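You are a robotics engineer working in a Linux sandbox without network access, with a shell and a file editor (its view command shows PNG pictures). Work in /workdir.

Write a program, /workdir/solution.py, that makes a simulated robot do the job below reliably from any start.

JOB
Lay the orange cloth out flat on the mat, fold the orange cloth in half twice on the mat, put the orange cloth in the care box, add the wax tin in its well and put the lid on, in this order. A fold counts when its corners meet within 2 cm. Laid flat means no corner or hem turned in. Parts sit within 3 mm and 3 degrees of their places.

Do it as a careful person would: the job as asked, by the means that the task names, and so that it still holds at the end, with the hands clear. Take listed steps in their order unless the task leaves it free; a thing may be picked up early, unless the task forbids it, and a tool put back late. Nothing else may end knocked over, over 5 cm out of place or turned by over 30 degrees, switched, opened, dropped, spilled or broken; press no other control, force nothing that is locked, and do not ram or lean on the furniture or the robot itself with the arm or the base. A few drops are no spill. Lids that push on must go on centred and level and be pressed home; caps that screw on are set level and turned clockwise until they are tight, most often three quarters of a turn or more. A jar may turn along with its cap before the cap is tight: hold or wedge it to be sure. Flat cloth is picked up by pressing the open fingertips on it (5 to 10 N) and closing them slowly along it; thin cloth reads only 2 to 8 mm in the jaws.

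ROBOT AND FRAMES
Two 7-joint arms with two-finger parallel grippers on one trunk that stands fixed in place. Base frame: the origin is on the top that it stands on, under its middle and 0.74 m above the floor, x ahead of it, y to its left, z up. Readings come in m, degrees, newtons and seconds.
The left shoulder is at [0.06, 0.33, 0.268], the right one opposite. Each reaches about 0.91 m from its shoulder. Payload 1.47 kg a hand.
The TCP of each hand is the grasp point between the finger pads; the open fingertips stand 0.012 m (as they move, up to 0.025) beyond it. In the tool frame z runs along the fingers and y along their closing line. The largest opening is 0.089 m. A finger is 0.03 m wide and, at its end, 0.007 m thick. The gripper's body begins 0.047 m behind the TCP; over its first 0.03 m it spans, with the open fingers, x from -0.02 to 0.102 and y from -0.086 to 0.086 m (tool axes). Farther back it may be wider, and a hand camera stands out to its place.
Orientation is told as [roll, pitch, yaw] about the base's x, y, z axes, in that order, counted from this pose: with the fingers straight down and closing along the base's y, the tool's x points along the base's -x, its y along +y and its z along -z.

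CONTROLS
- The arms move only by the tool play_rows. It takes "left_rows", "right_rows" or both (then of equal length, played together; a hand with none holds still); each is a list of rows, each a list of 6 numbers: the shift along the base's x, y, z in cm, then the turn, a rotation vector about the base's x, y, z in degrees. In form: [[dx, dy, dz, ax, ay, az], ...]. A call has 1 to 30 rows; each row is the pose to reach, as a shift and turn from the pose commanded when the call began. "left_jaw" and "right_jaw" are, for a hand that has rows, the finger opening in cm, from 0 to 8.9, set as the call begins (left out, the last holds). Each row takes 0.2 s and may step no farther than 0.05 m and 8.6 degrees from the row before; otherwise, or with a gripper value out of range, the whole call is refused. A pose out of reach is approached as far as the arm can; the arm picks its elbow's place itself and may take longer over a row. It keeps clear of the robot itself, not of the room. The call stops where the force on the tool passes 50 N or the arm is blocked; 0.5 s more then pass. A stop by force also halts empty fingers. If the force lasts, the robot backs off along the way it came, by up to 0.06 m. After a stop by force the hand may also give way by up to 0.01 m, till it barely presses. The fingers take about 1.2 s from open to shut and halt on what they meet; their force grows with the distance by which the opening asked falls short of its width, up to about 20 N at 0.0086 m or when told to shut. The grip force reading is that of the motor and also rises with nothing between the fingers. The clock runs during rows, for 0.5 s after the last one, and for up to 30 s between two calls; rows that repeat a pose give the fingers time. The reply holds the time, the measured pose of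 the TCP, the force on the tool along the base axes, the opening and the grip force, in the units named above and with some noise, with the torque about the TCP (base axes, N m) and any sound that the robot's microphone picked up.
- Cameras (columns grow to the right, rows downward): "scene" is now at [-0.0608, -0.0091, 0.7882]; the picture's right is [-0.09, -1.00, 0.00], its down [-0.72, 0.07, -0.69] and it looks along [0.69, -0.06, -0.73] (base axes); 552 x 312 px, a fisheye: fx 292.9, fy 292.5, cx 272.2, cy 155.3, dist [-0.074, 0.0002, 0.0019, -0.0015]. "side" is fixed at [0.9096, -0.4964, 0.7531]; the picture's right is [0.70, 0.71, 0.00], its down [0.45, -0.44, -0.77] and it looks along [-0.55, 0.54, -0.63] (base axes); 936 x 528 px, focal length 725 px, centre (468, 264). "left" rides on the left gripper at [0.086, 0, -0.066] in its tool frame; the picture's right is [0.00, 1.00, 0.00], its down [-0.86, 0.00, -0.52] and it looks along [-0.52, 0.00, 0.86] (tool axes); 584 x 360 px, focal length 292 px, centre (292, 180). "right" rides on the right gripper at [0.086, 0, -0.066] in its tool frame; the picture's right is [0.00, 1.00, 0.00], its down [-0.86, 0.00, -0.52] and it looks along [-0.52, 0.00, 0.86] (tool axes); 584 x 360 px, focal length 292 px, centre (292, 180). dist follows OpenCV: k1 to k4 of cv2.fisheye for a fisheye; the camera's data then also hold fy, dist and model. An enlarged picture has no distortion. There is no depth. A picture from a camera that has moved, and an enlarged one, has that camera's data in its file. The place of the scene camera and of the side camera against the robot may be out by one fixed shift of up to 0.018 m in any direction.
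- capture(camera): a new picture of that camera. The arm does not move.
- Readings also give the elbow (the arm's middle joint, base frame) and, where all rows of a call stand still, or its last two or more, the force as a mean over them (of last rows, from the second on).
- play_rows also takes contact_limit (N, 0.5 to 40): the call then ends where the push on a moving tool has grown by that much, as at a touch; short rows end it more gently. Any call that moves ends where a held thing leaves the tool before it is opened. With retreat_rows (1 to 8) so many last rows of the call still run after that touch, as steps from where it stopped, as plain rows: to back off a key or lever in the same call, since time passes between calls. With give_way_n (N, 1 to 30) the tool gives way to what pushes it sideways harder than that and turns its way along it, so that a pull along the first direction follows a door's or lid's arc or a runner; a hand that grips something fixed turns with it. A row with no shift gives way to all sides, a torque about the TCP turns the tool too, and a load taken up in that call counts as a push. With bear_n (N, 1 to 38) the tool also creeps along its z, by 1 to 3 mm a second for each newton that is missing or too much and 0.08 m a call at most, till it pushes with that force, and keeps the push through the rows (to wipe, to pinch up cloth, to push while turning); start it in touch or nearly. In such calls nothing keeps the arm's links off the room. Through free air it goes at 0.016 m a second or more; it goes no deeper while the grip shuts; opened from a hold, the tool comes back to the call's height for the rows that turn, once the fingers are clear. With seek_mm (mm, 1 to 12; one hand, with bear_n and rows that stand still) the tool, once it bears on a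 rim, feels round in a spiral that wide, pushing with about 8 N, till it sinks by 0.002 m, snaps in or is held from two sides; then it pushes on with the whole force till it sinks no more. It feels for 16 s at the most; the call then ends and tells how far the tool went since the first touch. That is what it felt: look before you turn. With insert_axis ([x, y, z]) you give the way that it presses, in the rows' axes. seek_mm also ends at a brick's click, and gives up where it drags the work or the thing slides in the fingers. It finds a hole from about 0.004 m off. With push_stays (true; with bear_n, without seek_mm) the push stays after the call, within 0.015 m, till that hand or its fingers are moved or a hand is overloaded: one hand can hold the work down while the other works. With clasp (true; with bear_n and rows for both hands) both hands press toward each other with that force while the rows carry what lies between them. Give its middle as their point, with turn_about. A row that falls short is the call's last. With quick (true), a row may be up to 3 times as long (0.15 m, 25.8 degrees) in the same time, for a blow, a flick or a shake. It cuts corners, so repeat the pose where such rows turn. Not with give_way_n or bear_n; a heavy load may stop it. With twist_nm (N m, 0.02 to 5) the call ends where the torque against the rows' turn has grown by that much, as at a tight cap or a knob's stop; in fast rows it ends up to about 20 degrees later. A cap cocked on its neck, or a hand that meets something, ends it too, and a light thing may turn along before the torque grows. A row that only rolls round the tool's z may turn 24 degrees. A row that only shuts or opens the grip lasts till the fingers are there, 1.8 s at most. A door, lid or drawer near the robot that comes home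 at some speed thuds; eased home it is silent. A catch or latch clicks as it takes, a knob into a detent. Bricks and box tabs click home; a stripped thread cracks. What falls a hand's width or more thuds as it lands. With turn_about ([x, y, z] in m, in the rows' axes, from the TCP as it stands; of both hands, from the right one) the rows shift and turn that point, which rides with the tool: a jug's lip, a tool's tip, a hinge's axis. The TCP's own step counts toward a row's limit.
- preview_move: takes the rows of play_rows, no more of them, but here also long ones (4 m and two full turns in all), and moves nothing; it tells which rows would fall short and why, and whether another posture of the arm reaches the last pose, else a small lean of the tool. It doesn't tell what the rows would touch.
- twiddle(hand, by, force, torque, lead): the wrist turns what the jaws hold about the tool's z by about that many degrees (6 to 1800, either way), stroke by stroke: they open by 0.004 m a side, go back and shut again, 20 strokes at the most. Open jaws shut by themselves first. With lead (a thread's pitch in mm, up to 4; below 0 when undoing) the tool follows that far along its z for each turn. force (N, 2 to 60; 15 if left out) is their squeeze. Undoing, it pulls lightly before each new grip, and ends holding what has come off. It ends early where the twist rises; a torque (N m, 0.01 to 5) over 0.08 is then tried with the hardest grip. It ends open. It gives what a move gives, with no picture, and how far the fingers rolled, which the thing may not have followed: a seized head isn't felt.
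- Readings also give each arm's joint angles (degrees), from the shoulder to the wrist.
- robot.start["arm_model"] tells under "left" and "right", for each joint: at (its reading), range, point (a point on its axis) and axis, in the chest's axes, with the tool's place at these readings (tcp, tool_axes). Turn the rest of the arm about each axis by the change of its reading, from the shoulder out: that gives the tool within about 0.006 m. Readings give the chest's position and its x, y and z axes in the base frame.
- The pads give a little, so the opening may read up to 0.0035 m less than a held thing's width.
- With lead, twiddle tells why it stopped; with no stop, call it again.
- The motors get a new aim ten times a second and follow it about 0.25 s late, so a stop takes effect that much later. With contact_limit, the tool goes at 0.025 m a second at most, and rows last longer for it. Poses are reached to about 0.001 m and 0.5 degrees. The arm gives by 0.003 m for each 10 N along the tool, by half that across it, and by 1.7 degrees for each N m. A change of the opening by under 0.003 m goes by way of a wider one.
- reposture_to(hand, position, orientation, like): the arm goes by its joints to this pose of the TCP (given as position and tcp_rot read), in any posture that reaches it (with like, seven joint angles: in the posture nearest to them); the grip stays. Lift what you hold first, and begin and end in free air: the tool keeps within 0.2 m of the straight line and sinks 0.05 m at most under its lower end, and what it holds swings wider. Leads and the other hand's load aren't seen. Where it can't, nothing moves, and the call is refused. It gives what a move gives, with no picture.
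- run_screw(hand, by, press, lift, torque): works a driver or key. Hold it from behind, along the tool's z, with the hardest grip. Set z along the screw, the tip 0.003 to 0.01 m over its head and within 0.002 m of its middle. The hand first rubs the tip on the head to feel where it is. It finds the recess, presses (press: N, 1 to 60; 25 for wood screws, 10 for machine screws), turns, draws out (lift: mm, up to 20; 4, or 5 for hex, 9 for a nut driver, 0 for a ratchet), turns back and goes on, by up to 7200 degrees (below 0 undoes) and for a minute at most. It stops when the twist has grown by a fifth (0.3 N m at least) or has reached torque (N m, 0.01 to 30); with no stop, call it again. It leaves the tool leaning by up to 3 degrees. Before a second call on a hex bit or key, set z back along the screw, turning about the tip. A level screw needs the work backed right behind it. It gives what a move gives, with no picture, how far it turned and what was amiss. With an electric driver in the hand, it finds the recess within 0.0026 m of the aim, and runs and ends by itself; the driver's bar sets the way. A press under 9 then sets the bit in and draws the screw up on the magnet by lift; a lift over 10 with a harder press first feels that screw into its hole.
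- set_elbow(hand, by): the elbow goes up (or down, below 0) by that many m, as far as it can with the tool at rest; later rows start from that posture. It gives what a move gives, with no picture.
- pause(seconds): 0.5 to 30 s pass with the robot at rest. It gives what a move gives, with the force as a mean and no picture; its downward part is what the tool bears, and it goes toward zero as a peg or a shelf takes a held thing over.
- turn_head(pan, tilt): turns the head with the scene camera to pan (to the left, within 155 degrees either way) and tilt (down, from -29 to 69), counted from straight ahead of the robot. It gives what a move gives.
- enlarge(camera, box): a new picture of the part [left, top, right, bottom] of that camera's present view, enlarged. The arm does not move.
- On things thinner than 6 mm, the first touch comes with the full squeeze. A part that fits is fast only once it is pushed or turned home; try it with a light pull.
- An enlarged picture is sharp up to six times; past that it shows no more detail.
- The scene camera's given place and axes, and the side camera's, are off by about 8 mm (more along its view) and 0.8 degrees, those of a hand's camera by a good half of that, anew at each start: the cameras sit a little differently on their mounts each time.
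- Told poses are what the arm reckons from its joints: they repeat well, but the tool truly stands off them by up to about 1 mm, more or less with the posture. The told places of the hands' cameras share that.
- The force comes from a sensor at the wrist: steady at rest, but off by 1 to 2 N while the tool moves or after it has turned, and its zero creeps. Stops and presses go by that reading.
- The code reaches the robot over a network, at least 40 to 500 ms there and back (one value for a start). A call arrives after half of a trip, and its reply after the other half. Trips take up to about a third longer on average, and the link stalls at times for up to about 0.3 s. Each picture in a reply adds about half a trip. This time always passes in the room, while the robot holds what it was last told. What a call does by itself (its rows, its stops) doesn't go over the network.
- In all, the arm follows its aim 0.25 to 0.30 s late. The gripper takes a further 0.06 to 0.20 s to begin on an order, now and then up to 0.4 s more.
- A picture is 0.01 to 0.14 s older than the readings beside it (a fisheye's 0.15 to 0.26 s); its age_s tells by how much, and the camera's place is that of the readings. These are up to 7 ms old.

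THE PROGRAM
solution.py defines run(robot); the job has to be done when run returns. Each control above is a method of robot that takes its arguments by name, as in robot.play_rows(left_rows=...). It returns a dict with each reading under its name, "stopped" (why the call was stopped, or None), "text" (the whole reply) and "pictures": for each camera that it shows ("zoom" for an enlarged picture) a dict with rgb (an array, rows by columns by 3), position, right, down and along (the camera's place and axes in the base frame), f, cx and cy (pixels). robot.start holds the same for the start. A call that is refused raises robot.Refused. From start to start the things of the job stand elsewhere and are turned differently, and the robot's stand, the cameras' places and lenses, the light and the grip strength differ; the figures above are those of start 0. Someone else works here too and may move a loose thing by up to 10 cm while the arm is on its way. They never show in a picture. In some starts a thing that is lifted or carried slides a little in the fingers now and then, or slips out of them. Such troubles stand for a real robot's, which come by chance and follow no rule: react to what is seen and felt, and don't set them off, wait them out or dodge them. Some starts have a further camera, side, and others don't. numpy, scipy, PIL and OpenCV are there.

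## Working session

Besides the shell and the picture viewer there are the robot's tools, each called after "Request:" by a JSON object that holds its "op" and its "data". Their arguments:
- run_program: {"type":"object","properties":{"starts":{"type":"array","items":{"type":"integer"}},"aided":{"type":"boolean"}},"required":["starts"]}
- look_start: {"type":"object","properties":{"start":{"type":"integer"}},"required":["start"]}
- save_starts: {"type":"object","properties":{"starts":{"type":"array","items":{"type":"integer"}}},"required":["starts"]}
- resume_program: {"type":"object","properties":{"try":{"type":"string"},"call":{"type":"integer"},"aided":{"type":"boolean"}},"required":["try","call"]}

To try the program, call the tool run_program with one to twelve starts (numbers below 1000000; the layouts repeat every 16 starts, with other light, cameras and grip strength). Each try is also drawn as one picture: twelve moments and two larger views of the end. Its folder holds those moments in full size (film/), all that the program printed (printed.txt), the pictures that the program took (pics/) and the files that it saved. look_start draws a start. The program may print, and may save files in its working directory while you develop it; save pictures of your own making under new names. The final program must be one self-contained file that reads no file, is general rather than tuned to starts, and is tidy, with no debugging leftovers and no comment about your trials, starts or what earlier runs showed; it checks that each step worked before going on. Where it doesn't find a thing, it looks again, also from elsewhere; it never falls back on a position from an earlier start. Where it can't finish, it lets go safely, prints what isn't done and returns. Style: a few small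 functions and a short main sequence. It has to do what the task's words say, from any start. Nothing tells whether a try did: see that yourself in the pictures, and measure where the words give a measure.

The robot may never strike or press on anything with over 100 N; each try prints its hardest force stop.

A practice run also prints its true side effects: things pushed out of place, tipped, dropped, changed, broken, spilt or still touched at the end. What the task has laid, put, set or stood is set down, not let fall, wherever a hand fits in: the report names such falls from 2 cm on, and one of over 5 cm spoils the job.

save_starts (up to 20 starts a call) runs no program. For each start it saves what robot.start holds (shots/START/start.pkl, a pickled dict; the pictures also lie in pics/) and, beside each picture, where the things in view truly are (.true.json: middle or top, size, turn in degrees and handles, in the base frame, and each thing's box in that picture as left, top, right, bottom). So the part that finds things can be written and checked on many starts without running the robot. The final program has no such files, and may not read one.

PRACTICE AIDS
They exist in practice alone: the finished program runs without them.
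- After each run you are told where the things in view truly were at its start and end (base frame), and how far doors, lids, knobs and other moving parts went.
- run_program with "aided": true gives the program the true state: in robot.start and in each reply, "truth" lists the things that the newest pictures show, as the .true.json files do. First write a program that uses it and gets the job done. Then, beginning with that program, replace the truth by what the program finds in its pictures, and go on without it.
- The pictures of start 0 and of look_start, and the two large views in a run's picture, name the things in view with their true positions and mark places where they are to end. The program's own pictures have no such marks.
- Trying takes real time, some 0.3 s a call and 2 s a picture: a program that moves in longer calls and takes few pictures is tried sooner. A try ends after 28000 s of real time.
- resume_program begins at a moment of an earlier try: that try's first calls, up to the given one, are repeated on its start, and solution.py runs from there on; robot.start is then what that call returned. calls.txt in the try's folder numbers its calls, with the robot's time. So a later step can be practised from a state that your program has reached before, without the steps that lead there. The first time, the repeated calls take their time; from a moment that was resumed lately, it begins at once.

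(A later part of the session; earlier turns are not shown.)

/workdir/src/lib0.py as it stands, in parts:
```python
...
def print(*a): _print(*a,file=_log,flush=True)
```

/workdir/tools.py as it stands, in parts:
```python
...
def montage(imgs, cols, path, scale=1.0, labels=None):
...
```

```bash
cd /workdir; for f in src/lib[2-9].py src/e16.py src/e17.py src/e18.py; do echo "#### $f"; cat $f; done
```

```text
#### src/lib2.py
def sidezoom(b,p,half=.07):
    if not hasattr(b,'sp'): b.sp=b.cap('side')
    c=project(b.sp,np.array(p,float)); d=np.linalg.norm(b.sp['position']-p); k=half*b.sp['f']/d
    return b.zoom('side',[max(0,c[0]-k*1.77),max(0,c[1]-k),min(935,c[0]+k*1.77),min(527,c[1]+k)])
def own(b,tag=''):
    t=b.thing('orange cloth'); print('  own',tag,t['own_corners'],t['lies_open'],t['top_z']); return np.array(t['own_corners'])
def both(b,hs,rows,jaw=None,**kw):
    a={h+'_rows':np.round(rows[h] if isinstance(rows,dict) else rows,3).tolist() for h in hs}
    if jaw is not None: a.update({h+'_jaw':jaw*100 for h in hs})
    return b.upd(b.r.play_rows(**a,**kw))
def slide(v,n): return [[v[0]*100*(k+1)/n,v[1]*100*(k+1)/n,0,0,0,0] for k in range(n)]
def st(b,tag): print('  ',tag,[(b.st[h+'_position'],b.st[h+'_contact_force'],b.st[h+'_opening']) for h in SH],b.st['clock'])
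#### src/lib3.py
def tpinch(b,spots,w,F,steps=1,roll=0,tag=''):
    """spots {hand:(xy, closing heading from outer to inner finger)}"""
    G={}
    for h,(p,c) in spots.items():
        phi=pick_phi(b,h,p,c+90); R=lean(h,v3(p,.027),phi); G[h]=(p,Rot.from_rotvec(np.radians(roll)*u(c-90)).as_matrix()@R)
    b.travel({h:(v3(p,.07),R) for h,(p,R) in G.items()},jaw={h:w for h in spots},step=.05)
    ext=.025-.013*(w/.089)**3
    b.line({h:[(v3(p,ext+.006),R)] for h,(p,R) in G.items()},step=.025)
    both(b,G,[Z]*3,bear_n=F); z=[(float(b.p(h)[2]),b.st[h+'_contact_force'][2]) for h in G]; t0=b.st['clock']
    for k in range(steps): both(b,G,[Z]*(5 if steps==1 else 1),jaw=w*(1-(k+1)/steps),bear_n=F)
    print(tag,'w',w,'F',F,'steps',steps,'roll',roll,z,'->',[(float(b.p(h)[2]),b.st[h+'_contact_force'][2],b.st[h+'_opening']) for h in G],round(b.st['clock']-t0,1))
    for h in G: b.cap(h)
    both(b,G,[Z]*4,jaw=w,bear_n=4)
    b.line({h:[(v3(b.p(h),.07),None)] for h in G},step=.035)
    for h in G: b.cap(h)

def wipe(b,spots,F=3,w=0.,n=5):
    """spots {hand:(xy, vector, phi)}"""
    ext=.025-.013*(w/.089)**3
    b.travel({h:(v3(s[0],.06),lean(h,v3(s[0],.03),s[2])) for h,s in spots.items()},jaw={h:w for h in spots},step=.05)
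    b.line({h:[(v3(s[0],ext+.006),None)] for h,s in spots.items()},step=.025)
    both(b,spots,[Z]*2,bear_n=F); f0=[(float(b.p(h)[2]),b.st[h+'_contact_force']) for h in spots]
    both(b,spots,{h:slide(s[1],n) for h,s in spots.items()},bear_n=F)
    print('wipe',f0,[(float(b.p(h)[2]),b.st[h+'_contact_force']) for h in spots])
    b.line({h:[(v3(b.p(h),.07),None)] for h in spots},step=.035)
    for h in spots: b.cap(h)
    own(b)
def reach(h,p,R):
    z=R[:,2]; w=np.array(p)-.247*z-[*SH[h],.268]; rad=w-z*(w@z)
    return np.linalg.norm(w-.076*unit(rad))
def pitched(h,p,phi):
    for t in sorted(np.arange(-45,46,1.),key=abs):
        R=down(phi,t)
        if .165<reach(h,p,R)<.63: return R
    return None
def lean(h,p,phi):
    az=ang(np.array(p[:2])-SH[h])
    for t in sorted(np.arange(-50,50.1,.5),key=abs):
        R=down(phi,t,az)
        if .175<reach(h,p,R)<.625: return R
    return down(phi)
def ext(w): return .025-.013*(w/.089)**3
def try_pinch(b,h,p,c,w,F,steps=1,roll=0,push=0,tag='',keep=False):
    """c: closing heading, outer finger to inner finger"""
    phi=pick_phi(b,h,p,c+90); R=pitched(h,v3(p,.03),phi); Rr=Rot.from_rotvec(np.radians(roll)*u(c-90)).as_matrix()@R
    tipoff=R[:,2]*ext(w); low=abs(R[2,0])*.015+np.radians(abs(roll))*(w/2+.007)
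    q=v3(p,.006+low)-tipoff
    b.travel({h:(q+UP*.035,Rr)},jaw={h:w},step=.05); b.line({h:[(q,None)]},step=.02)
    both(b,[h],[Z]*2,bear_n=F); z=(float(b.p(h)[2]),b.st[h+'_contact_force'][2]); t0=b.st['clock']
    if push: both(b,[h],slide(u(c)*push,3),bear_n=F)
    for k in range(steps): both(b,[h],[Z]*(4 if steps==1 else 1),jaw=w*(1-(k+1)/steps),bear_n=F)
    o=b.st[h+'_opening']
    print(h,tag,'w',w,'F',F,'steps',steps,'roll',roll,'push',push,z,'->',(float(b.p(h)[2]),b.st[h+'_contact_force'][2]),'OPEN',o,round(b.st['clock']-t0,1))
    b.cap(h)
    if o<.001: b.line({h:[(b.p(h)+UP*.03,None)]})
    return o>=.001
#### src/lib4.py
def tcp_for(p,R,w,gap):
    return v3(p,.0045+gap+abs(R[2,0])*.015)-R[:,2]*ext(w)
def pinch(b,spots,w=.06,F=9):
    G={h:(p,pitched(h,v3(p,.03),phi)) for h,(p,phi) in spots.items()}
    b.travel({h:(tcp_for(p,R,w,.05),R) for h,(p,R) in G.items()},jaw={h:w for h in spots},step=.05)
    b.line({h:[(tcp_for(p,R,w,.002),R)] for h,(p,R) in G.items()},step=.025)
    both(b,G,[Z]*2,bear_n=F); z=[(float(b.p(h)[2]),b.st[h+'_contact_force'][2]) for h in G]; t0=b.st['clock']
    both(b,G,[Z]*4,jaw=0,bear_n=F)
    print('  pinch',z,'->',[(float(b.p(h)[2]),b.st[h+'_contact_force'][2],b.st[h+'_opening']) for h in G],round(b.st['clock']-t0,1))
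    return all(b.st[h+'_opening']>.001 for h in spots)
def pair_path(b,keys,phis,step=.04,**kw):
    way={h:[] for h in SH}
    for k,(c,th,sp) in enumerate(keys):
        for h,sg in (('left',1),('right',-1)):
            p=c+sg*u(th)*sp/2; R=pitched(h,p+UP*.025,th+phis[h]) if c[2]<.03 else None
            if R is None: R=lean(h,p+UP*.025,th+phis[h])
            way[h].append((p-R[:,2]*.025+UP*abs(R[2,0])*.015*(c[2]<.03),R))
    return b.line(way,step=step,**kw)
def lay_edge(b,cr,cl,O,es,side,mode,w=.06,pics=True):
    e=unit(cl-cr); th=ang(e); n=side*u(th+90)[:2]
    ins,fw=(w/2+.008,.013) if mode=='par' else (.013,w/2+.008)
    pr,pl=cr+e*ins+n*fw,cl-e*ins+n*fw
    phis={'left':-90,'right':-90} if mode=='par' else {'left':0,'right':0}
    ok=pinch(b,{'left':(pl,th+phis['left']),'right':(pr,th+phis['right'])},w)
    if pics: b.cap('left');b.cap('right')
    if not ok: release(b,SH); return
    sp=np.linalg.norm(pl-pr); c=(pl+pr)/2; d=-side*u(es+90)[:2]; end=O+d*(.137 if mode=='par' else .083); mid=O-d*.15
    sp0=sp
    if mode=='par': sp=L-2*(w+.008)
    else: sp=L-2*ins-.003
    pair_path(b,[(v3(c+(mid-c)*.3,.15),th,min(sp0,sp+.02)),(v3(mid,.32),es,sp)],phis,.05)
    pair_path(b,[(v3(mid,.32),es,sp+.07)],phis,.007,contact_limit=1); st(b,'taut')
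    sp=np.linalg.norm((b.p('left')+b.R('left')[:,2]*.025)-(b.p('right')+b.R('right')[:,2]*.025))-.004; print(sp0,sp)
    if pics: sidezoom(b,v3(mid,.2),.18); own(b,'hang')
    E=u(es)[:2]; T=np.linalg.norm(end-mid)
    last=[(v3(end,.02),es,sp),(v3(end,.006),es,sp-.016)] if mode=='par' else [(v3(end+d*.008,.02),es,sp),(v3(end,.006),es,sp)]
    pair_path(b,[(v3(end-d*T*k,z),es,sp) for k,z in ((.9,.26),(.65,.17),(.35,.085),(.1,.03))]+last,phis,.035)
    both(b,SH,[Z]*2,bear_n=9); st(b,'down')
    if pics: b.cap('left');b.cap('right'); own(b,'down')
    out={h:(sg*E*.045+d*.008 if mode=='par' else d*.042+sg*E*.006) for h,sg in (('left',1),('right',-1))}
    both(b,SH,{h:[r[:2]+[-.35*((k+1)/6)**2]+r[3:] for k,r in enumerate(slide(out[h],6))] for h in SH},jaw=w,bear_n=9); st(b,'open')
    b.line({h:[(b.p(h)+UP*.06,None)] for h in SH},step=.035)
    if pics: b.cap('left');b.cap('right')
    top=look(b,O); debug(b,top,tips(top)[0]); return top
#### src/lib5.py
def tip(b,h): return b.p(h)+b.R(h)[:,2]*ext(b.st[h+'_opening'])
def press(b,hs,F):
    for k in range(3):
        both(b,hs,[Z]*2,bear_n=F)
        if all(b.st[h+'_contact_force'][2]>.55*F for h in hs): return
def go(b,way,**kw):
    """line that goes on after the stop for a thing that left the tool"""
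    r=b.line(way,**kw)
    if r['stopped'] and 'left the tool' in r['stopped']: r=b.line({h:w[-1:] for h,w in way.items()},**kw)
    return r
def rise(b,hs,dz=.07): go(b,{h:[(b.p(h)+UP*dz,None)] for h in hs},step=.035)
def pose(h,p,phi,roll=0,toward=0):
    """fingertips at p"""
    R=pitched(h,p+UP*.025,phi) if p[2]<.03 else None
    if R is None: R=lean(h,p+UP*.025,phi)
    if roll: R=Rot.from_rotvec(np.radians(roll)*u(toward-90)).as_matrix()@R
    return p-R[:,2]*.025+UP*abs(R[2,0])*.015*(p[2]<.03),R
def pair(b,keys,phis,step=.04,**kw):
    """keys: centre, heading, span[, roll toward heading-90]"""
    way={h:[] for h in SH}
    for c,th,sp,*r in keys:
        for h,sg in (('left',1),('right',-1)): way[h].append(pose(h,c+sg*u(th)*sp/2,th+phis[h],r[0] if r else 0,th-90))
    return b.line(way,step=step,**kw)
def span(b): return np.linalg.norm(tip(b,'left')-tip(b,'right'))
def lay(b,cr,cl,O,es,toward,w=.06,pics=False):
    e=unit(cl-cr); th=ang(e); body=(1 if toward else -1)*u(th-90)[:2]
    pr,pl=cr+e*(w/2+.008)+body*.013,cl-e*(w/2+.008)+body*.013
    phis={'left':-90,'right':-90}
    if not pinch(b,{'left':(pl,th-90),'right':(pr,th-90)},w): release(b,SH); return
    if pics: b.cap('left');b.cap('right')
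    n=u(es-90)[:2]; E=u(es)[:2]; d=-n if toward else n
    end=O+d*(.137 if toward else .19); c=(pl+pr)/2; sp=np.linalg.norm(pl-pr); top=end-d*(.38 if toward else .33)
    pair(b,[(v3(c+(top-c)*.25,.15),th,min(sp,.19)),(v3(top,.31),es,.18)],phis,.05)
    pair(b,[(v3(top,.31),es,.25)],phis,.007,contact_limit=1); sp=span(b)-.006; print('span',sp)
    if pics: sidezoom(b,v3(top,.2),.18); own(b,'hang')
    K=((.37,.21),(.27,.18),(.16,.12),(.07,.055),(.015,.02)) if toward else ((.33,.25),(.25,.19),(.16,.13),(.07,.06),(0,.02))
    pair(b,[(v3(end-d*k,z),es,sp) for k,z in K]+[(v3(end,.005),es,sp-.01)]*toward,phis,.035)
    if toward:
        press(b,SH,8); st(b,'down')
        if pics: b.cap('left');b.cap('right')
        both(b,SH,{h:[r[:2]+[-.3*((k+1)/6)**2]+r[3:] for k,r in enumerate(slide(sg*E*.03+d*.004,6))] for h,sg in (('left',1),('right',-1))},jaw=w,bear_n=8); st(b,'open')
    else: both(b,SH,{h:slide(sg*E*.03,4) for h,sg in (('left',1),('right',-1))},jaw=.04)
    rise(b,SH)
def fold1(b,mr,ml,O,es,w=.06):
    """mr, ml: middles of the right and left hems"""
    e=unit(ml-mr); th=ang(e); pr,pl=mr+e*.016,ml-e*.016; phis={'left':0,'right':0}
    for h,p in (('left',pl),('right',pr)): phis[h]=pick_phi(b,h,p,th)-th
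    phis={'left':180,'right':0} if 0 else {'left':0,'right':0}
    if not pinch(b,{'left':(pl,th+phis['left']),'right':(pr,th+phis['right'])},w): release(b,SH); return
    b.cap('left');b.cap('right')
    c=(pl+pr)/2; sp=np.linalg.norm(pl-pr); n=u(es-90)[:2]; d=-n; end=O+d*.05
    pair(b,[(v3(c,.09),th,sp),(v3(c+n*.06,.17),th,sp),(v3(end-d*.23,.19),es,sp)],phis,.035); sidezoom(b,v3(end-d*.23,.1),.16); own(b,'hang')
    pair(b,[(v3(end-d*k,z),es,sp,r) for k,z,r in ((.21,.135,10),(.13,.1,20),(.06,.05,30),(0,.018,35))],phis,.03); sidezoom(b,v3(O,.03),.13); own(b,'down')
    both(b,SH,[Z]*2,jaw=.018)
    go(b,{h:[(b.p(h)+v3(d*.045,.02),None),(b.p(h)+v3(d*.05,.08),None)] for h in SH},step=.02); sidezoom(b,v3(O,.03),.13)
def shot(b,O,txt=''):
    top=look(b,O); debug(b,top,tips(top)[0],[],txt); return np.array(b.thing('orange cloth')['own_corners'])[:,:2]
#### src/lib6.py
SG=(('left',1),('right',-1))
def lay(b,cr,cl,O,es,toward,w=.06,pics=False,ins=.014):
    e=unit(cl-cr); th=ang(e); body=(1 if toward else -1)*u(th-90)[:2]
    pr,pl=cr+e*(w/2+ins)+body*.013,cl-e*(w/2+ins)+body*.013
    phis={'left':-90,'right':-90}
    if not pinch(b,{'left':(pl,th-90),'right':(pr,th-90)},w): release(b,SH); return
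    if pics: b.cap('left');b.cap('right')
    n=u(es-90)[:2]; E=u(es)[:2]; d=-n if toward else n
    end=O+d*(.137 if toward else .19)-E*(0 if toward else .06); c=(pl+pr)/2; sp=np.linalg.norm(pl-pr); top=end-d*(.38 if toward else .33)
    pair(b,[(v3(c+(top-c)*.25,.15),th,min(sp,.18)),(v3(top,.31),es,.165)],phis,.05)
    pair(b,[(v3(top,.31),es,.25)],phis,.007,contact_limit=1); sp=span(b)-.006; print('span',sp)
    K=((.37,.21),(.27,.18),(.16,.12),(.07,.06),(.0,.03)) if toward else ((.33,.25),(.25,.19),(.16,.13),(.07,.06),(0,.02))
    pair(b,[(v3(end-d*k,z),es,sp) for k,z in K],phis,.035)
    if toward:
        pair(b,[(v3(end,.018),es,sp-.012),(v3(end,.006),es,sp-.036)],phis,.008)
        if pics: b.cap('left');b.cap('right')
        press(b,SH,8); st(b,'down')
        both(b,SH,{h:[r[:2]+[-.3*((k+1)/8)**2]+r[3:] for k,r in enumerate(slide(sg*E*.06+d*.004,8))] for h,sg in SG},jaw=w,bear_n=8); st(b,'open')
    else: both(b,SH,{h:slide(sg*E*.03,4) for h,sg in SG},jaw=.04)
    rise(b,SH)
def fold1(b,mr,ml,O,es,w=.06):
    e=unit(ml-mr); th=ang(e); pr,pl=mr+e*.016,ml-e*.016; phis={'left':0,'right':0}
    if not pinch(b,{'left':(pl,th+phis['left']),'right':(pr,th+phis['right'])},w): release(b,SH); return
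    b.cap('left');b.cap('right')
    c=(pl+pr)/2; sp=np.linalg.norm(pl-pr); d=u(es-90)[:2]; end=O+d*.1-u(es)[:2]*.0
    pair(b,[(v3(c,.09),th,sp),(v3(c-d*.04,.16),th,sp),(v3(end-d*.21,.18),es,sp)],phis,.035); own(b,'hang')
    pair(b,[(v3(end-d*k,z),es,sp,r) for k,z,r in ((.2,.135,-5),(.13,.1,-15),(.06,.05,-25),(0,.016,-30))],phis,.03); sidezoom(b,v3(O+d*.03,.03),.13); own(b,'down'); st(b,'down')
    both(b,SH,[Z]*2,jaw=.018)
    go(b,{h:[(b.p(h)+v3(d*.04,.015),None),(b.p(h)+v3(d*.045,.08),None)] for h in SH},step=.02); sidezoom(b,v3(O+d*.03,.03),.13)
#### src/lib7.py
def pinch(b,spots,w=.06,F=9,shift=None):
    G={h:(p,pitched(h,v3(p,.03),phi)) for h,(p,phi) in spots.items()}
    b.travel({h:(tcp_for(p,R,w,.05),R) for h,(p,R) in G.items()},jaw={h:w for h in spots},step=.05)
    b.line({h:[(tcp_for(p,R,w,.002),R)] for h,(p,R) in G.items()},step=.025)
    press(b,G,F); z=[(float(b.p(h)[2]),b.st[h+'_contact_force'][2]) for h in G]; t0=b.st['clock']
    both(b,G,{h:slide(shift[h],5) for h in G} if shift else [Z]*4,jaw=0,bear_n=F)
    print('  pinch',z,'->',[(float(b.p(h)[2]),b.st[h+'_contact_force'],b.st[h+'_opening']) for h in G],round(b.st['clock']-t0,1))
    return all(b.st[h+'_opening']>.001 for h in spots)
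def lay(b,cr,cl,O,es,toward,w=.06,pics=False,ins=.010):
    e=unit(cl-cr); th=ang(e); body=(1 if toward else -1)*u(th-90)[:2]
    pr,pl=cr+e*(w/2+ins)+body*.013,cl-e*(w/2+ins)+body*.013
    phis={'left':-90,'right':-90}
    if not pinch(b,{'left':(pl,th-90),'right':(pr,th-90)},w,shift={'left':-e*w*.45,'right':e*w*.45}): release(b,SH); return
    if pics: b.cap('left');b.cap('right')
    n=u(es-90)[:2]; E=u(es)[:2]; d=-n if toward else n
    end=O+d*(.137 if toward else .19)-E*(0 if toward else .06); c=(pl+pr)/2; sp=span(b); top=end-d*(.38 if toward else .33); print('span0',sp)
    pair(b,[(v3(c+(top-c)*.25,.15),th,sp-.004),(v3(top,.31),es,sp-.004)],phis,.05); st(b,'up')
    pair(b,[(v3(top,.31),es,sp+.05)],phis,.002,contact_limit=.7); sp=span(b)-.003; print('span',sp); st(b,'taut')
    if pics: b.cap('left');b.cap('right'); sidezoom(b,v3(top,.29),.08)
    K=((.37,.21),(.27,.18),(.16,.12),(.07,.06),(.015,.025)) if toward else ((.33,.25),(.25,.19),(.16,.13),(.07,.06),(0,.02))
    pair(b,[(v3(end-d*k,z),es,sp) for k,z in K],phis,.035)
    if toward:
        if pics: b.cap('left');b.cap('right')
        pair(b,[(v3(end,.005),es,sp)],phis,.01)
        press(b,SH,8); st(b,'down')
        if pics: b.cap('left');b.cap('right')
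        both(b,SH,{h:[r[:2]+[-.3*((k+1)/7)**2]+r[3:] for k,r in enumerate(slide(sg*E*.05+d*.004,7))] for h,sg in SG},jaw=w,bear_n=8); st(b,'open')
    else: both(b,SH,{h:slide(sg*E*.03,4) for h,sg in SG},jaw=.04)
    rise(b,SH)
#### src/lib8.py
def lay_over(b,cr,cl,M,es,side,lat=0.,w=.06,pics=False):
    """side +1: body lies toward heading+90 of the held edge"""
    e=unit(cl-cr); th=ang(e); body=side*u(th+90)[:2]
    pr,pl=cr+e*.014+body*(w/2+.006),cl-e*.014+body*(w/2+.006)
    phis={'left':0,'right':0}
    if not pinch(b,{'left':(pl,th),'right':(pr,th)},w): release(b,SH); return
    n=u(es-90)[:2]; E=u(es)[:2]
    end=M+n*.23+E*lat; c=(pl+pr)/2; sp=span(b); top=end-n*.30
    pair(b,[(v3(c+(top-c)*.25,.15),th,sp-.004),(v3(top,.30),es,sp-.004)],phis,.05)
    pair(b,[(v3(top,.30),es,sp+.06)],phis,.004,contact_limit=1); sp=span(b)-.005; print('span',sp); st(b,'taut')
    if pics: sidezoom(b,v3(top,.17),.18); own(b,'hang')
    K=((.30,.25),(.22,.195),(.14,.13),(.07,.065),(.02,.025),(0,.004))
    pair(b,[(v3(end-n*k,z),es,sp) for k,z in K],phis,.035)
    both(b,SH,[Z]*2,jaw=.03)
    go(b,{h:[(b.p(h)+v3(n*.045,0),None),(b.p(h)+v3(n*.05,.09),None)] for h in SH},step=.025)
    if pics: sidezoom(b,v3(end,0),.15)
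def draw(b,cr,cl,tr,tl,F=6,w=.07):
    """press on the near hem and slide its corners cr, cl to tr, tl"""
    def spots(r,l):
        e=unit(l-r); th=ang(e); body=u(th-90)[:2]
        return {'left':l-e*(w/2+.02)+body*.013,'right':r+e*(w/2+.02)+body*.013},th-90
    A,ph0=spots(cr,cl); Bq,ph1=spots(tr,tl); G={}
    for h in SH:
        R=pitched(h,v3(Bq[h],.03),ph0); off=-u(ph0)[:2]*(.014 if abs(R[2,0])>.03 else 0); G[h]=(A[h]+off,R)
    b.travel({h:(tcp_for(p,R,w,.05),R) for h,(p,R) in G.items()},jaw={h:w for h in SH},step=.05)
    b.line({h:[(tcp_for(p,R,w,.002),R)] for h,(p,R) in G.items()},step=.025)
    press(b,SH,F); st(b,'pressed')
    N=max(2,int(np.linalg.norm(tr-cr)/.01))
    both(b,SH,{h:[r[:5]+[(ph1-ph0)*(k+1)/N] for k,r in enumerate(slide(Bq[h]-A[h],N))] for h in SH},bear_n=F); st(b,'drawn')
    rise(b,SH)
#### src/lib9.py
def pinchR(b,G,w=.06,F=9):
    """G: hand -> (fingertip middle xy, R)"""
    def at(p,R,gap): return v3(p,.0045+gap+abs(R[2,0])*.015)-R[:,2]*ext(w)
    b.travel({h:(at(p,R,.06),R) for h,(p,R) in G.items()},jaw={h:w for h in G},step=.05)
    b.line({h:[(at(p,R,.003),R)] for h,(p,R) in G.items()},step=.025)
    press(b,G,F); z=[(float(b.p(h)[2]),b.st[h+'_contact_force'][2]) for h in G]; t0=b.st['clock']
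    both(b,G,[Z]*4,jaw=0,bear_n=F)
    print('  pinch',z,'->',[(float(b.p(h)[2]),b.st[h+'_contact_force'],b.st[h+'_opening']) for h in G],round(b.st['clock']-t0,1))
    return all(b.st[h+'_opening']>.001 for h in G)
def carry(b,keys,d,step=.03,**kw):
    """move the held line rigidly: keys (xy of its middle, height, roll with fingers toward d)"""
    T={h:tip(b,h) for h in SH}; c0=(T['left']+T['right'])/2; R0_={h:b.R(h) for h in SH}; way={h:[] for h in SH}
    for c,z,r in keys:
        for h in SH:
            R=Rot.from_rotvec(np.radians(r)*u(ang(d)-90)).as_matrix()@R0_[h]
            way[h].append((T[h]-c0+v3(c,z)-R[:,2]*.025,R))
    return b.line(way,step=step,**kw)
#### src/e16.py
def run(robot):
    b=B(robot); b.st=robot.play_rows(left_rows=[Z]); O=np.array([.325,.14]); es=90
    b.travel({'left':([.46,.2,.2],down(0))},step=.05)
    pinchR(b,{'right':([.3025,.14],down(180,15,0)),'left':([.424,.14],down(0,8,180))})
    b.cap('left'); b.cap('right')
    c=(tip(b,'left')+tip(b,'right'))[:2]/2; d=np.array([0,1.])
    carry(b,[(c,.06,0)],d); st(b,'up'); b.cap('left'); b.cap('right'); sidezoom(b,v3(c,.04),.12)
    end=c+d*.09
    carry(b,[(c-d*.03,.13,0),(end-d*.2,.17,0)],d); st(b,'hang'); sidezoom(b,v3(end-d*.2,.09),.12); own(b)
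    carry(b,[(end-d*k,z,r) for k,z,r in ((.195,.13,-5),(.13,.1,-12),(.06,.05,-20),(0,.018,-25))],d); st(b,'down'); sidezoom(b,v3(c,.02),.12); own(b)
    both(b,SH,[Z]*2,jaw=.022)
    go(b,{h:[(b.p(h)+v3(d*.04,.015),None),(b.p(h)+v3(d*.045,.1),None)] for h in SH},step=.02); sidezoom(b,v3(c,.02),.12)
    b.travel({'right':(PARK['right'][0],down(0))},step=.05)
    shot(b,O)
#### src/e17.py
def run(robot):
    b=B(robot); b.st=robot.play_rows(left_rows=[Z]); O=np.array([.325,.14]); es=90; h='left'
    d=np.array([0,1.]); D=v3(d,0)
    q=b.p(h); b.line({h:[(q+UP*.07-D*.02,None),(q+UP*.19-D*.04,None)]},step=.03); st(b,'up'); sidezoom(b,q+UP*.1,.12); own(b)
    bay=np.array([.359,.505]); end=bay+d*.045; R=down(0)
    b.line({h:[(v3(end-d*k,z+.025),R) for k,z in ((.2,.2),(.15,.16),(.11,.125),(.05,.06),(0,.016))]},step=.025); st(b,'in'); sidezoom(b,v3(bay,.03),.12); own(b)
    both(b,[h],[Z]*2,jaw=.025); rise(b,[h],.1); sidezoom(b,v3(bay,.03),.12); own(b)
    top=look(b,bay,height=.4); debug(b,top,[])
#### src/e18.py
def view(b,c,height,turn=0,tilt=21,h='left',tag=''):
    phi=b.az(h,c)+turn; R=down(phi,tilt); p=v3(c,height)-R@np.array([.086,0,-.066])
    b.travel({h:(p,R)},step=.05,jaw={h:.089})
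    pic=b.cap(h); print(tag,np.round(np.linalg.norm(b.p(h)-p),3),b.st[h+'_joint angles'],b.st[h+'_elbow'],b.st['clock'])
    D[tag]=dict(pic=pic,truth=b.truth,p=b.p(h),R=b.R(h)); return pic
D={}
def run(robot):
    b=B(robot); T={t['name']+('' if 'centre' in t else '_top'):t for t in b.truth}
    b.travel({'right':([.3,-.45,.3],down(-10))},step=.05)
    for a in (80,15,-45):
        view(b,SH['left']+u(a)[:2]*.35,.55,tag='s%d'%a); T.update({t['name']+('' if 'centre' in t else '_top'):t for t in b.truth})
    m=np.array(T['mat_top']['top'])[:2]; k=SH['left']+unit(m-SH['left'])*max(.33,np.linalg.norm(m-SH['left']))
    view(b,k,.5,-65,tag='m1'); view(b,k,.45,65,tag='m2')
    c=np.array(T['care box']['centre'])[:2]; y=T['care box']['yaw']
    pic=view(b,c,.38,0,tag='b1'); wl=c+u(y)[:2]*.07+u(y+90)[:2]*.097
    pic=view(b,wl,.3,wrap(y-90-b.az('left',wl)),tilt=15,tag='w1'); q=project(pic,v3(wl,.02)); D['w1z']=dict(pic=b.zoom('left',[q[0]-81,q[1]-50,q[0]+81,q[1]+50]))
    c=np.array(T['box lid']['centre'])[:2]; k=SH['left']+unit(c-SH['left'])*max(.3,np.linalg.norm(c-SH['left'])); view(b,k,.42,0,tag='l1')
    D['T']=T; pickle.dump(D,open('data.pkl','wb'))
```

```bash
cd /workdir; cat runs/023_start1/log.txt; cat runs/023_start4/log.txt; ls runs/023_start1 runs/023_start1/pics; cat mont.py tools.py; python3 - <<'E'
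import pickle
D=pickle.load(open('runs/023_start1/data.pkl','rb'))
for k,v in D['T'].items(): print(k,v)
E
```

```text
s80 0.0 [-17.1, -58.7, -23.3, 120.9, -35.5, 97.8, 37.3] [-0.1611, 0.2831, 0.4618] 13.8
s15 0.001 [14.4, -50.2, -13.1, 123.5, -16.9, 85.5, 17.3] [-0.1233, 0.389, 0.495] 17.1
s-45 0.001 [42.6, -47.6, 1.1, 123.7, 1.3, 82.8, -1.5] [-0.0737, 0.4519, 0.5041] 19.9
m1 0.001 [60.9, -18.9, -34.0, 106.5, 10.0, 83.8, -75.7] [0.0589, 0.391, 0.5591] 22.6
m2 0.001 [42.9, -16.7, 11.3, 115.6, -17.6, 77.9, 84.5] [0.0271, 0.346, 0.5631] 27.2
b1 0.001 [27.6, -1.7, -21.2, 116.2, -1.3, 44.5, 1.1] [0.104, 0.328, 0.5619] 30.3
w1 0.002 [16.4, 11.1, -33.8, 110.1, 24.0, 55.7, -74.8] [0.164, 0.33, 0.547] 32.5
l1 0.0 [0.3, -29.3, -23.3, 132.5, -16.3, 54.7, 12.8] [-0.0409, 0.351, 0.5469] 36.1
s80 0.001 [-48.1, -50.5, -14.3, 123.1, -18.2, 86.3, 18.8] [-0.079, 0.1951, 0.4942] 8.9
s15 0.001 [-18.5, -47.7, 1.9, 124.0, 1.8, 82.7, -1.9] [-0.112, 0.2711, 0.504] 11.7
s-45 0.001 [9.8, -50.9, 15.4, 122.7, 20.0, 87.3, -20.8] [-0.135, 0.35, 0.492] 14.1
m1 0.001 [25.2, -33.7, -12.1, 120.2, 14.4, 90.8, -82.6] [-0.044, 0.3912, 0.5402] 16.4
m2 0.001 [-11.8, -56.9, 41.8, 129.4, 17.7, 84.8, 51.4] [-0.1521, 0.25, 0.4611] 20.7
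b1 0.0 [-25.3, -64.9, -5.5, 159.0, -7.0, 65.2, 5.9] [-0.162, 0.2309, 0.4402] 23.3
w1 0.0 [-27.6, -63.2, -42.6, 157.5, -27.1, 69.3, -45.4] [-0.1729, 0.249, 0.4351] 25.4
l1 0.001 [-75.6, -72.0, -15.8, 152.1, -24.3, 79.7, 25.8] [-0.0189, 0.0789, 0.4071] 29.3
runs/023_start1:
calls.txt
data.pkl
film
film.png
log.txt
pics
printed.txt
solution.py
trace.txt

runs/023_start1/pics:
000_left.json
000_left.png
000_right.json
000_right.png
000_scene.json
000_scene.png
000_side.json
000_side.png
006_left.json
006_left.png
008_left.json
008_left.png
011_left.json
011_left.png
013_left.json
013_left.png
016_left.json
016_left.png
018_left.json
018_left.png
021_left.json
021_left.png
022_zoom.json
022_zoom.png
024_left.json
024_left.png
import sys,cv2,glob,os
from tools import montage
# usage: mont.py cols scale files...
cols=int(sys.argv[1]); sc=float(sys.argv[2]); fs=[g for f in sys.argv[3:] for g in sorted(glob.glob(f))]
ims=[cv2.imread(f)[...,::-1] for f in fs]
h=min(i.shape[0] for i in ims) if os.environ.get('MINH') else 360
ims=[cv2.resize(i,None,fx=h/i.shape[0],fy=h/i.shape[0],interpolation=cv2.INTER_AREA) for i in ims]
montage(ims,cols,'/workdir/tmp/m.png',sc,[os.path.basename(f)[:-4] for f in fs])
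import cv2, numpy as np, pickle, json, glob
def montage(imgs, cols, path, scale=1.0, labels=None):
    h=max(i.shape[0] for i in imgs); w=max(i.shape[1] for i in imgs)
    rows=(len(imgs)+cols-1)//cols
    M=np.zeros((rows*h,cols*w,3),np.uint8)
    for k,i in enumerate(imgs):
        if i.ndim==2: i=np.dstack([i]*3)
        i=np.ascontiguousarray(i).copy()
        if labels: cv2.putText(i,str(labels[k]),(5,25),0,0.8,(255,255,0),2)
        M[(k//cols)*h:(k//cols)*h+i.shape[0],(k%cols)*w:(k%cols)*w+i.shape[1]]=i
    if scale!=1: M=cv2.resize(M,None,fx=scale,fy=scale,interpolation=cv2.INTER_AREA if scale<1 else cv2.INTER_CUBIC)
    cv2.imwrite(path,M[...,::-1])
def start(i): return pickle.load(open(f'/workdir/shots/{i}/start.pkl','rb'))
orange cloth {'name': 'orange cloth', 'centre': [0.193, -0.182, 0.018], 'corners': [[0.113, -0.187, 0.023], [0.171, -0.296, 0.004], [0.236, -0.051, 0.001], [0.167, -0.077, 0.001]], 'top_z': 0.056, 'own_corners': [[0.171, -0.296, 0.004], [0.229, -0.208, 0.002], [0.15, -0.085, 0.001], [0.113, -0.187, 0.023]], 'lies_open': 0.25}
mat_top {'name': 'mat', 'top': [0.403, 0.064, 0.003], 'size': [0.39, 0.39], 'yaw': 45.0}
care box_top {'name': 'care box', 'top': [0.681, 0.245, 0.005], 'size': [0.191, 0.183], 'yaw': 45.0}
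wax tin {'name': 'wax tin', 'centre': [0.107, -0.023, 0.016], 'size': [0.046, 0.046, 0.032], 'yaw': 157.0, 'tilt': 0, 'foot_top_z': [0.0, 0.032]}
box lid {'name': 'box lid', 'centre': [0.485, 0.556, 0.02], 'size': [0.211, 0.262, 0.039], 'yaw': -18.0, 'tilt': 0, 'foot_top_z': [0.0, 0.039]}
oil flask {'name': 'oil flask', 'centre': [0.57, 0.312, 0.018], 'size': [0.126, 0.04, 0.026], 'yaw': 45.0, 'tilt': 0, 'foot_top_z': [0.005, 0.031]}
care box {'name': 'care box', 'centre': [0.66, 0.266, 0.028], 'size': [0.211, 0.262, 0.056], 'yaw': 45.0, 'tilt': 0, 'foot_top_z': [0.0, 0.056]}
```

```bash
cd /workdir; python3 mont.py 3 1 'runs/023_start1/pics/0[0-2][1-9]_*.png' 'runs/023_start1/pics/0[1-2]0_*.png'; cp tmp/m.png tmp/m1.png;  python3 mont.py 3 1 'runs/023_start4/pics/0[0-2][1-9]_*.png' 'runs/023_start4/pics/0[1-2]0_*.png'
```

```text
(no output)
```

View /workdir/tmp/m1.png

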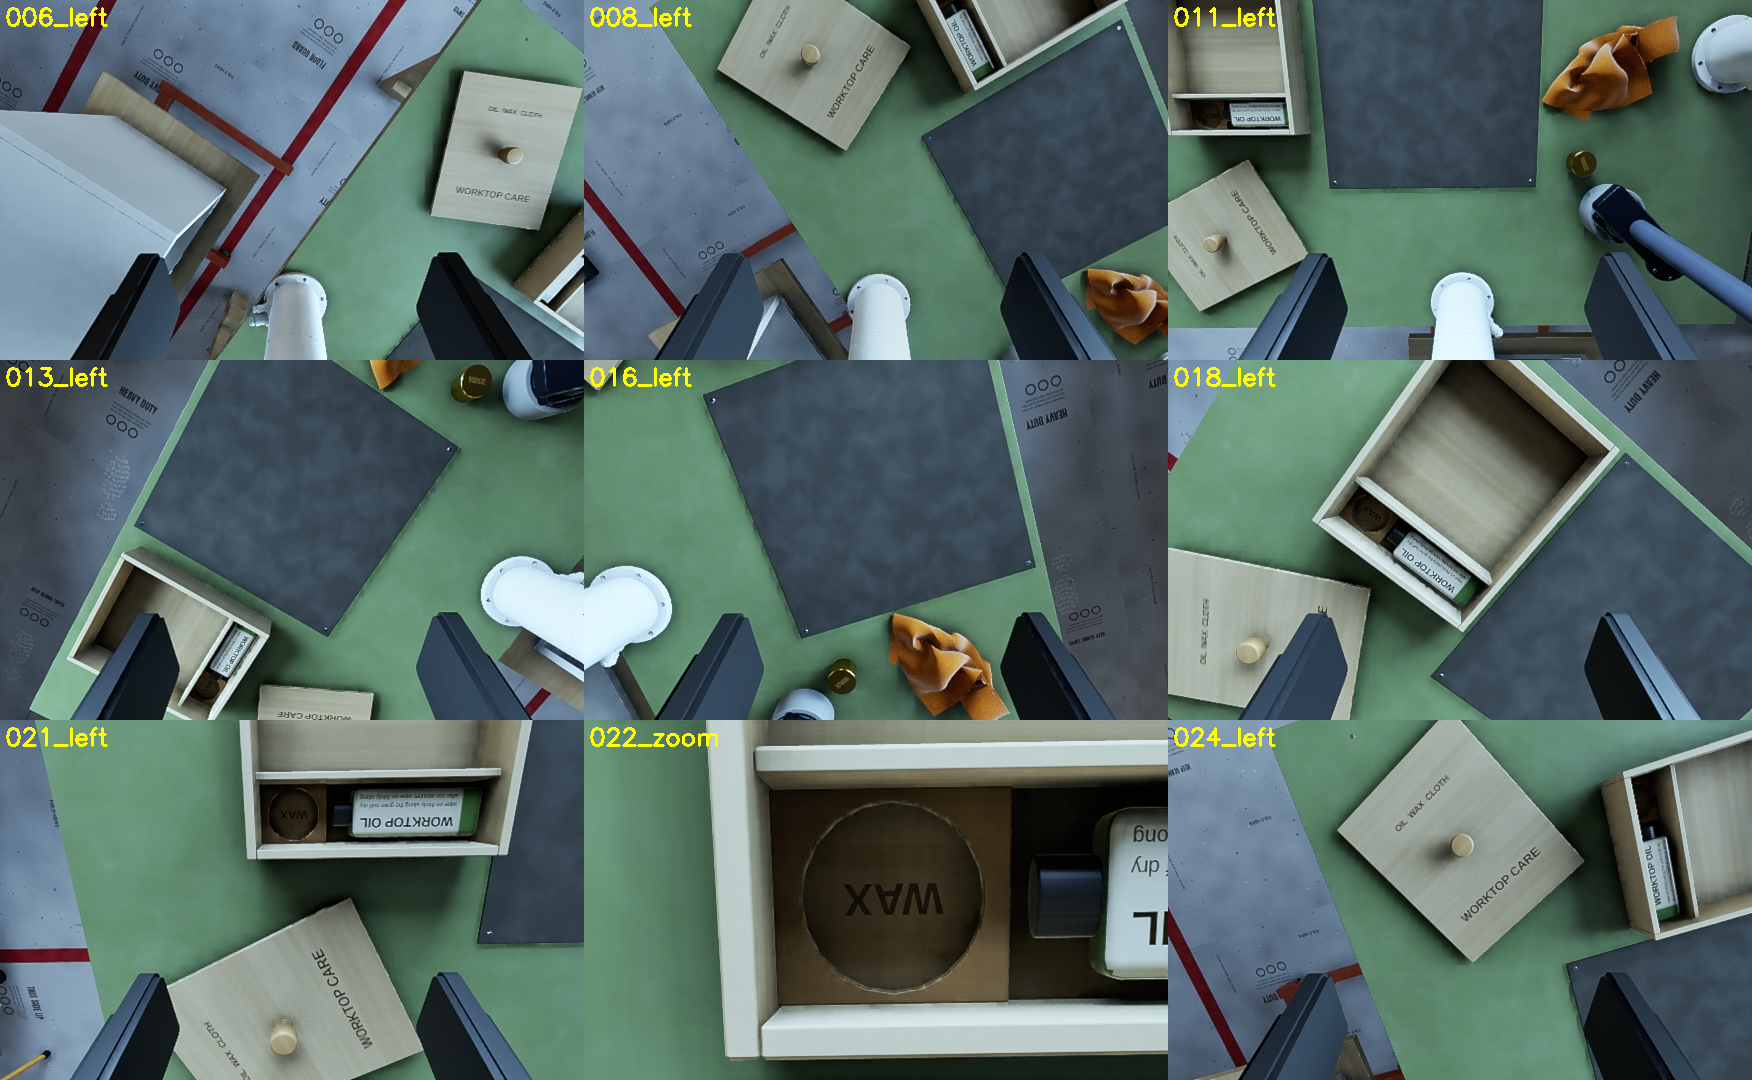

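View /workdir/tmp/m.png

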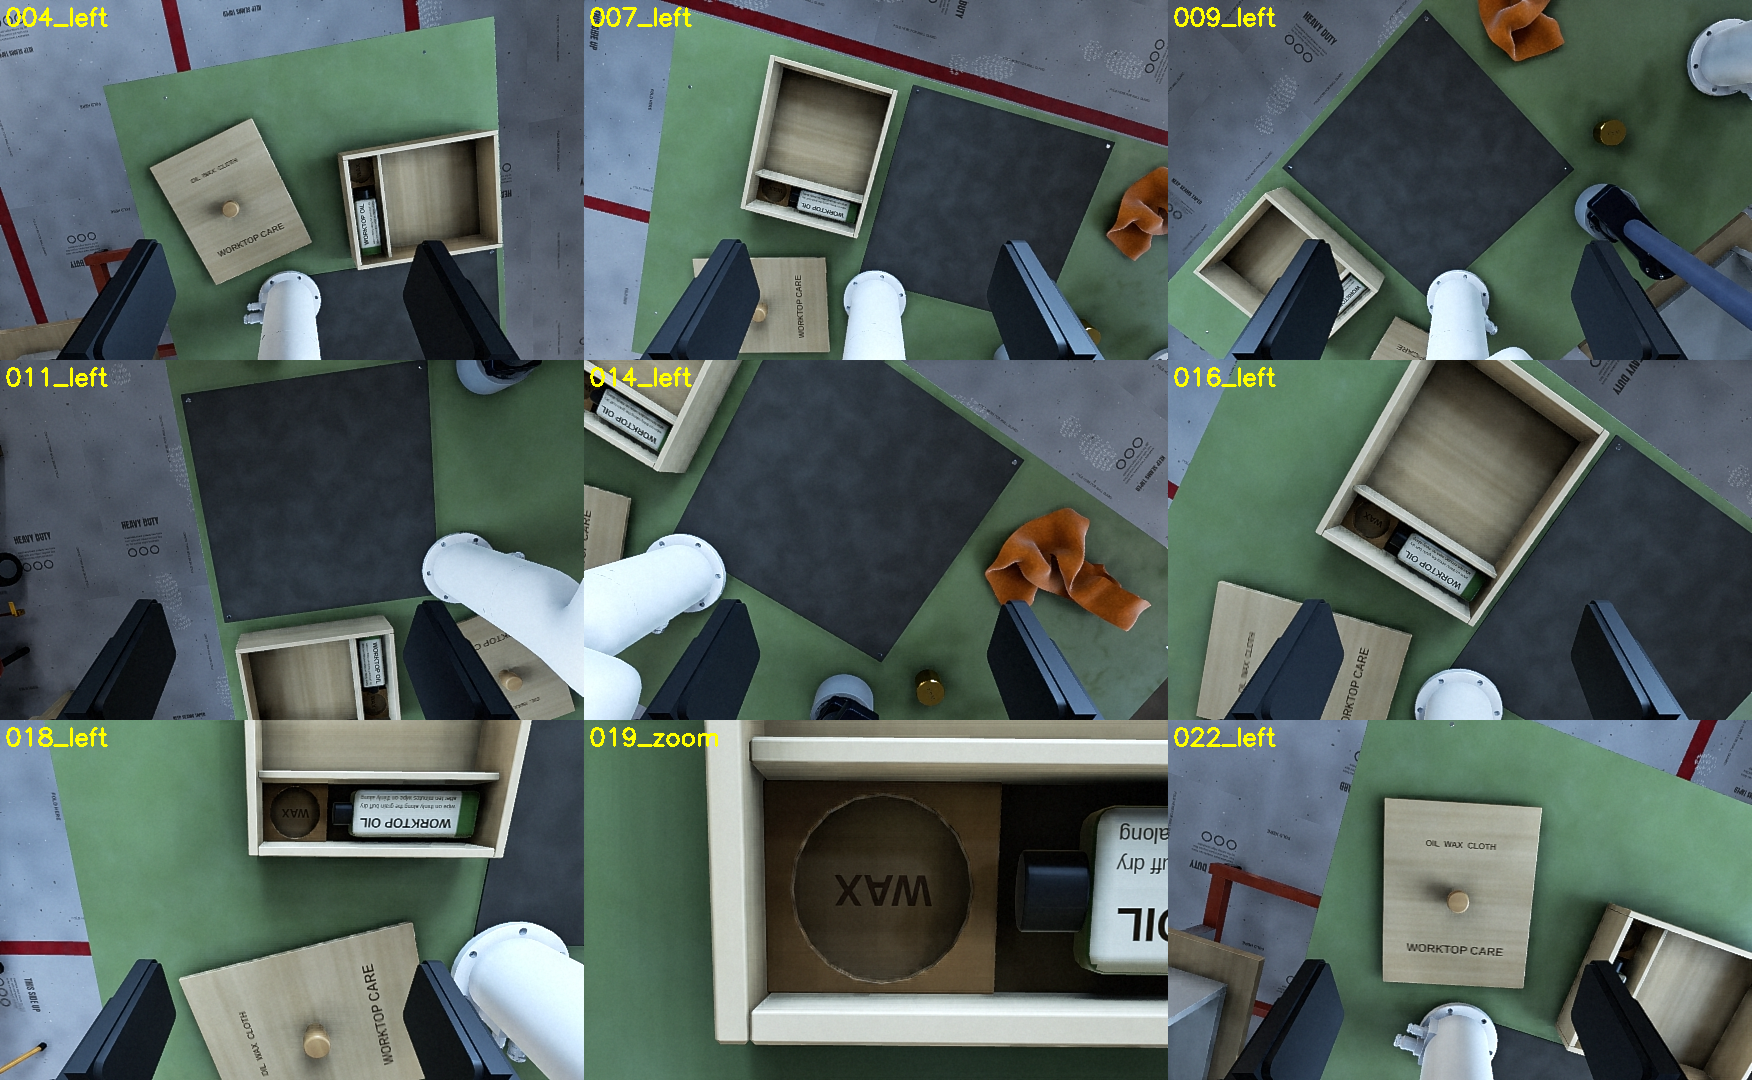

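```bash
cd /workdir; cat runs/023_start1/pics/021_left.json; echo; cat runs/023_start1/pics/022_zoom.json; echo; python3 - <<'E'
import pickle,glob,cv2,numpy as np
from tools import montage
ims=[];lab=[]
for f in sorted(glob.glob('runs/023_start*/data.pkl')):
    D=pickle.load(open(f,'rb')); ims.append(D['s15']['pic']['rgb']); lab.append(f[14:-9])
    T=D['T']; print(f,T['care box']['centre'],T['care box']['yaw'],T['box lid']['centre'],T['box lid']['yaw'],T.get('wax tin',{}).get('centre'),{k:v for k,v in D['s15']['pic'].items() if k in('f','cx','cy')})
montage(ims,4,'tmp/m.png',.8,lab)
E
```

```text
{"position": [0.639, 0.383, 0.3006], "right": [-0.7129, -0.7013, 0.0022], "down": [-0.6739, 0.6857, 0.275], "along": [-0.1944, 0.1945, -0.9615], "f": 292.5, "cx": 292.0, "cy": 180.0, "age_s": 0.113}
{"position": [0.6392, 0.3829, 0.3005], "right": [-0.7126, -0.7016, 0.0022], "down": [-0.6741, 0.6853, 0.2756], "along": [-0.1949, 0.1948, -0.9613], "f": 1052.9, "cx": 302.8, "cy": 486.0, "age_s": 0.098}
runs/023_start1/data.pkl [0.66, 0.266, 0.028] 45.0 [0.485, 0.556, 0.02] -18.0 [0.107, -0.023, 0.016] {'f': 292.5, 'cx': 292.0, 'cy': 180.0}
runs/023_start10/data.pkl [0.329, 0.505, 0.028] 90.0 [0.008, 0.579, 0.02] -139.0 [0.139, -0.157, 0.016] {'f': 292.5, 'cx': 292.0, 'cy': 180.0}
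runs/023_start13/data.pkl [0.329, 0.505, 0.028] 90.0 [-0.011, 0.614, 0.02] 64.0 [0.055, -0.079, 0.016] {'f': 292.5, 'cx': 292.0, 'cy': 180.0}
runs/023_start14/data.pkl [0.66, 0.266, 0.028] 45.0 [0.485, 0.55, 0.02] -80.0 [0.135, -0.011, 0.016] {'f': 292.5, 'cx': 292.0, 'cy': 180.0}
runs/023_start2/data.pkl [0.66, 0.266, 0.028] 45.0 [0.488, 0.581, 0.02] 144.0 [0.237, 0.33, 0.016] {'f': 292.5, 'cx': 292.0, 'cy': 180.0}
runs/023_start3/data.pkl [0.66, 0.266, 0.028] 45.0 [0.399, 0.476, 0.02] 73.0 [0.102, -0.055, 0.016] {'f': 292.5, 'cx': 292.0, 'cy': 180.0}
runs/023_start4/data.pkl [0.329, 0.505, 0.028] 90.0 [-0.012, 0.545, 0.02] 16.0 [0.108, -0.1, 0.016] {'f': 292.5, 'cx': 292.0, 'cy': 180.0}
runs/023_start5/data.pkl [0.66, 0.266, 0.028] 45.0 [0.493, 0.57, 0.02] -161.0 [0.091, -0.183, 0.016] {'f': 292.5, 'cx': 292.0, 'cy': 180.0}
runs/023_start7/data.pkl [0.66, 0.266, 0.028] 45.0 [0.473, 0.528, 0.02] -26.0 [0.094, 0.063, 0.016] {'f': 292.5, 'cx': 292.0, 'cy': 180.0}
runs/023_start8/data.pkl [0.66, 0.266, 0.028] 45.0 [0.469, 0.557, 0.02] -18.0 [0.297, 0.349, 0.016] {'f': 292.5, 'cx': 292.0, 'cy': 180.0}
```

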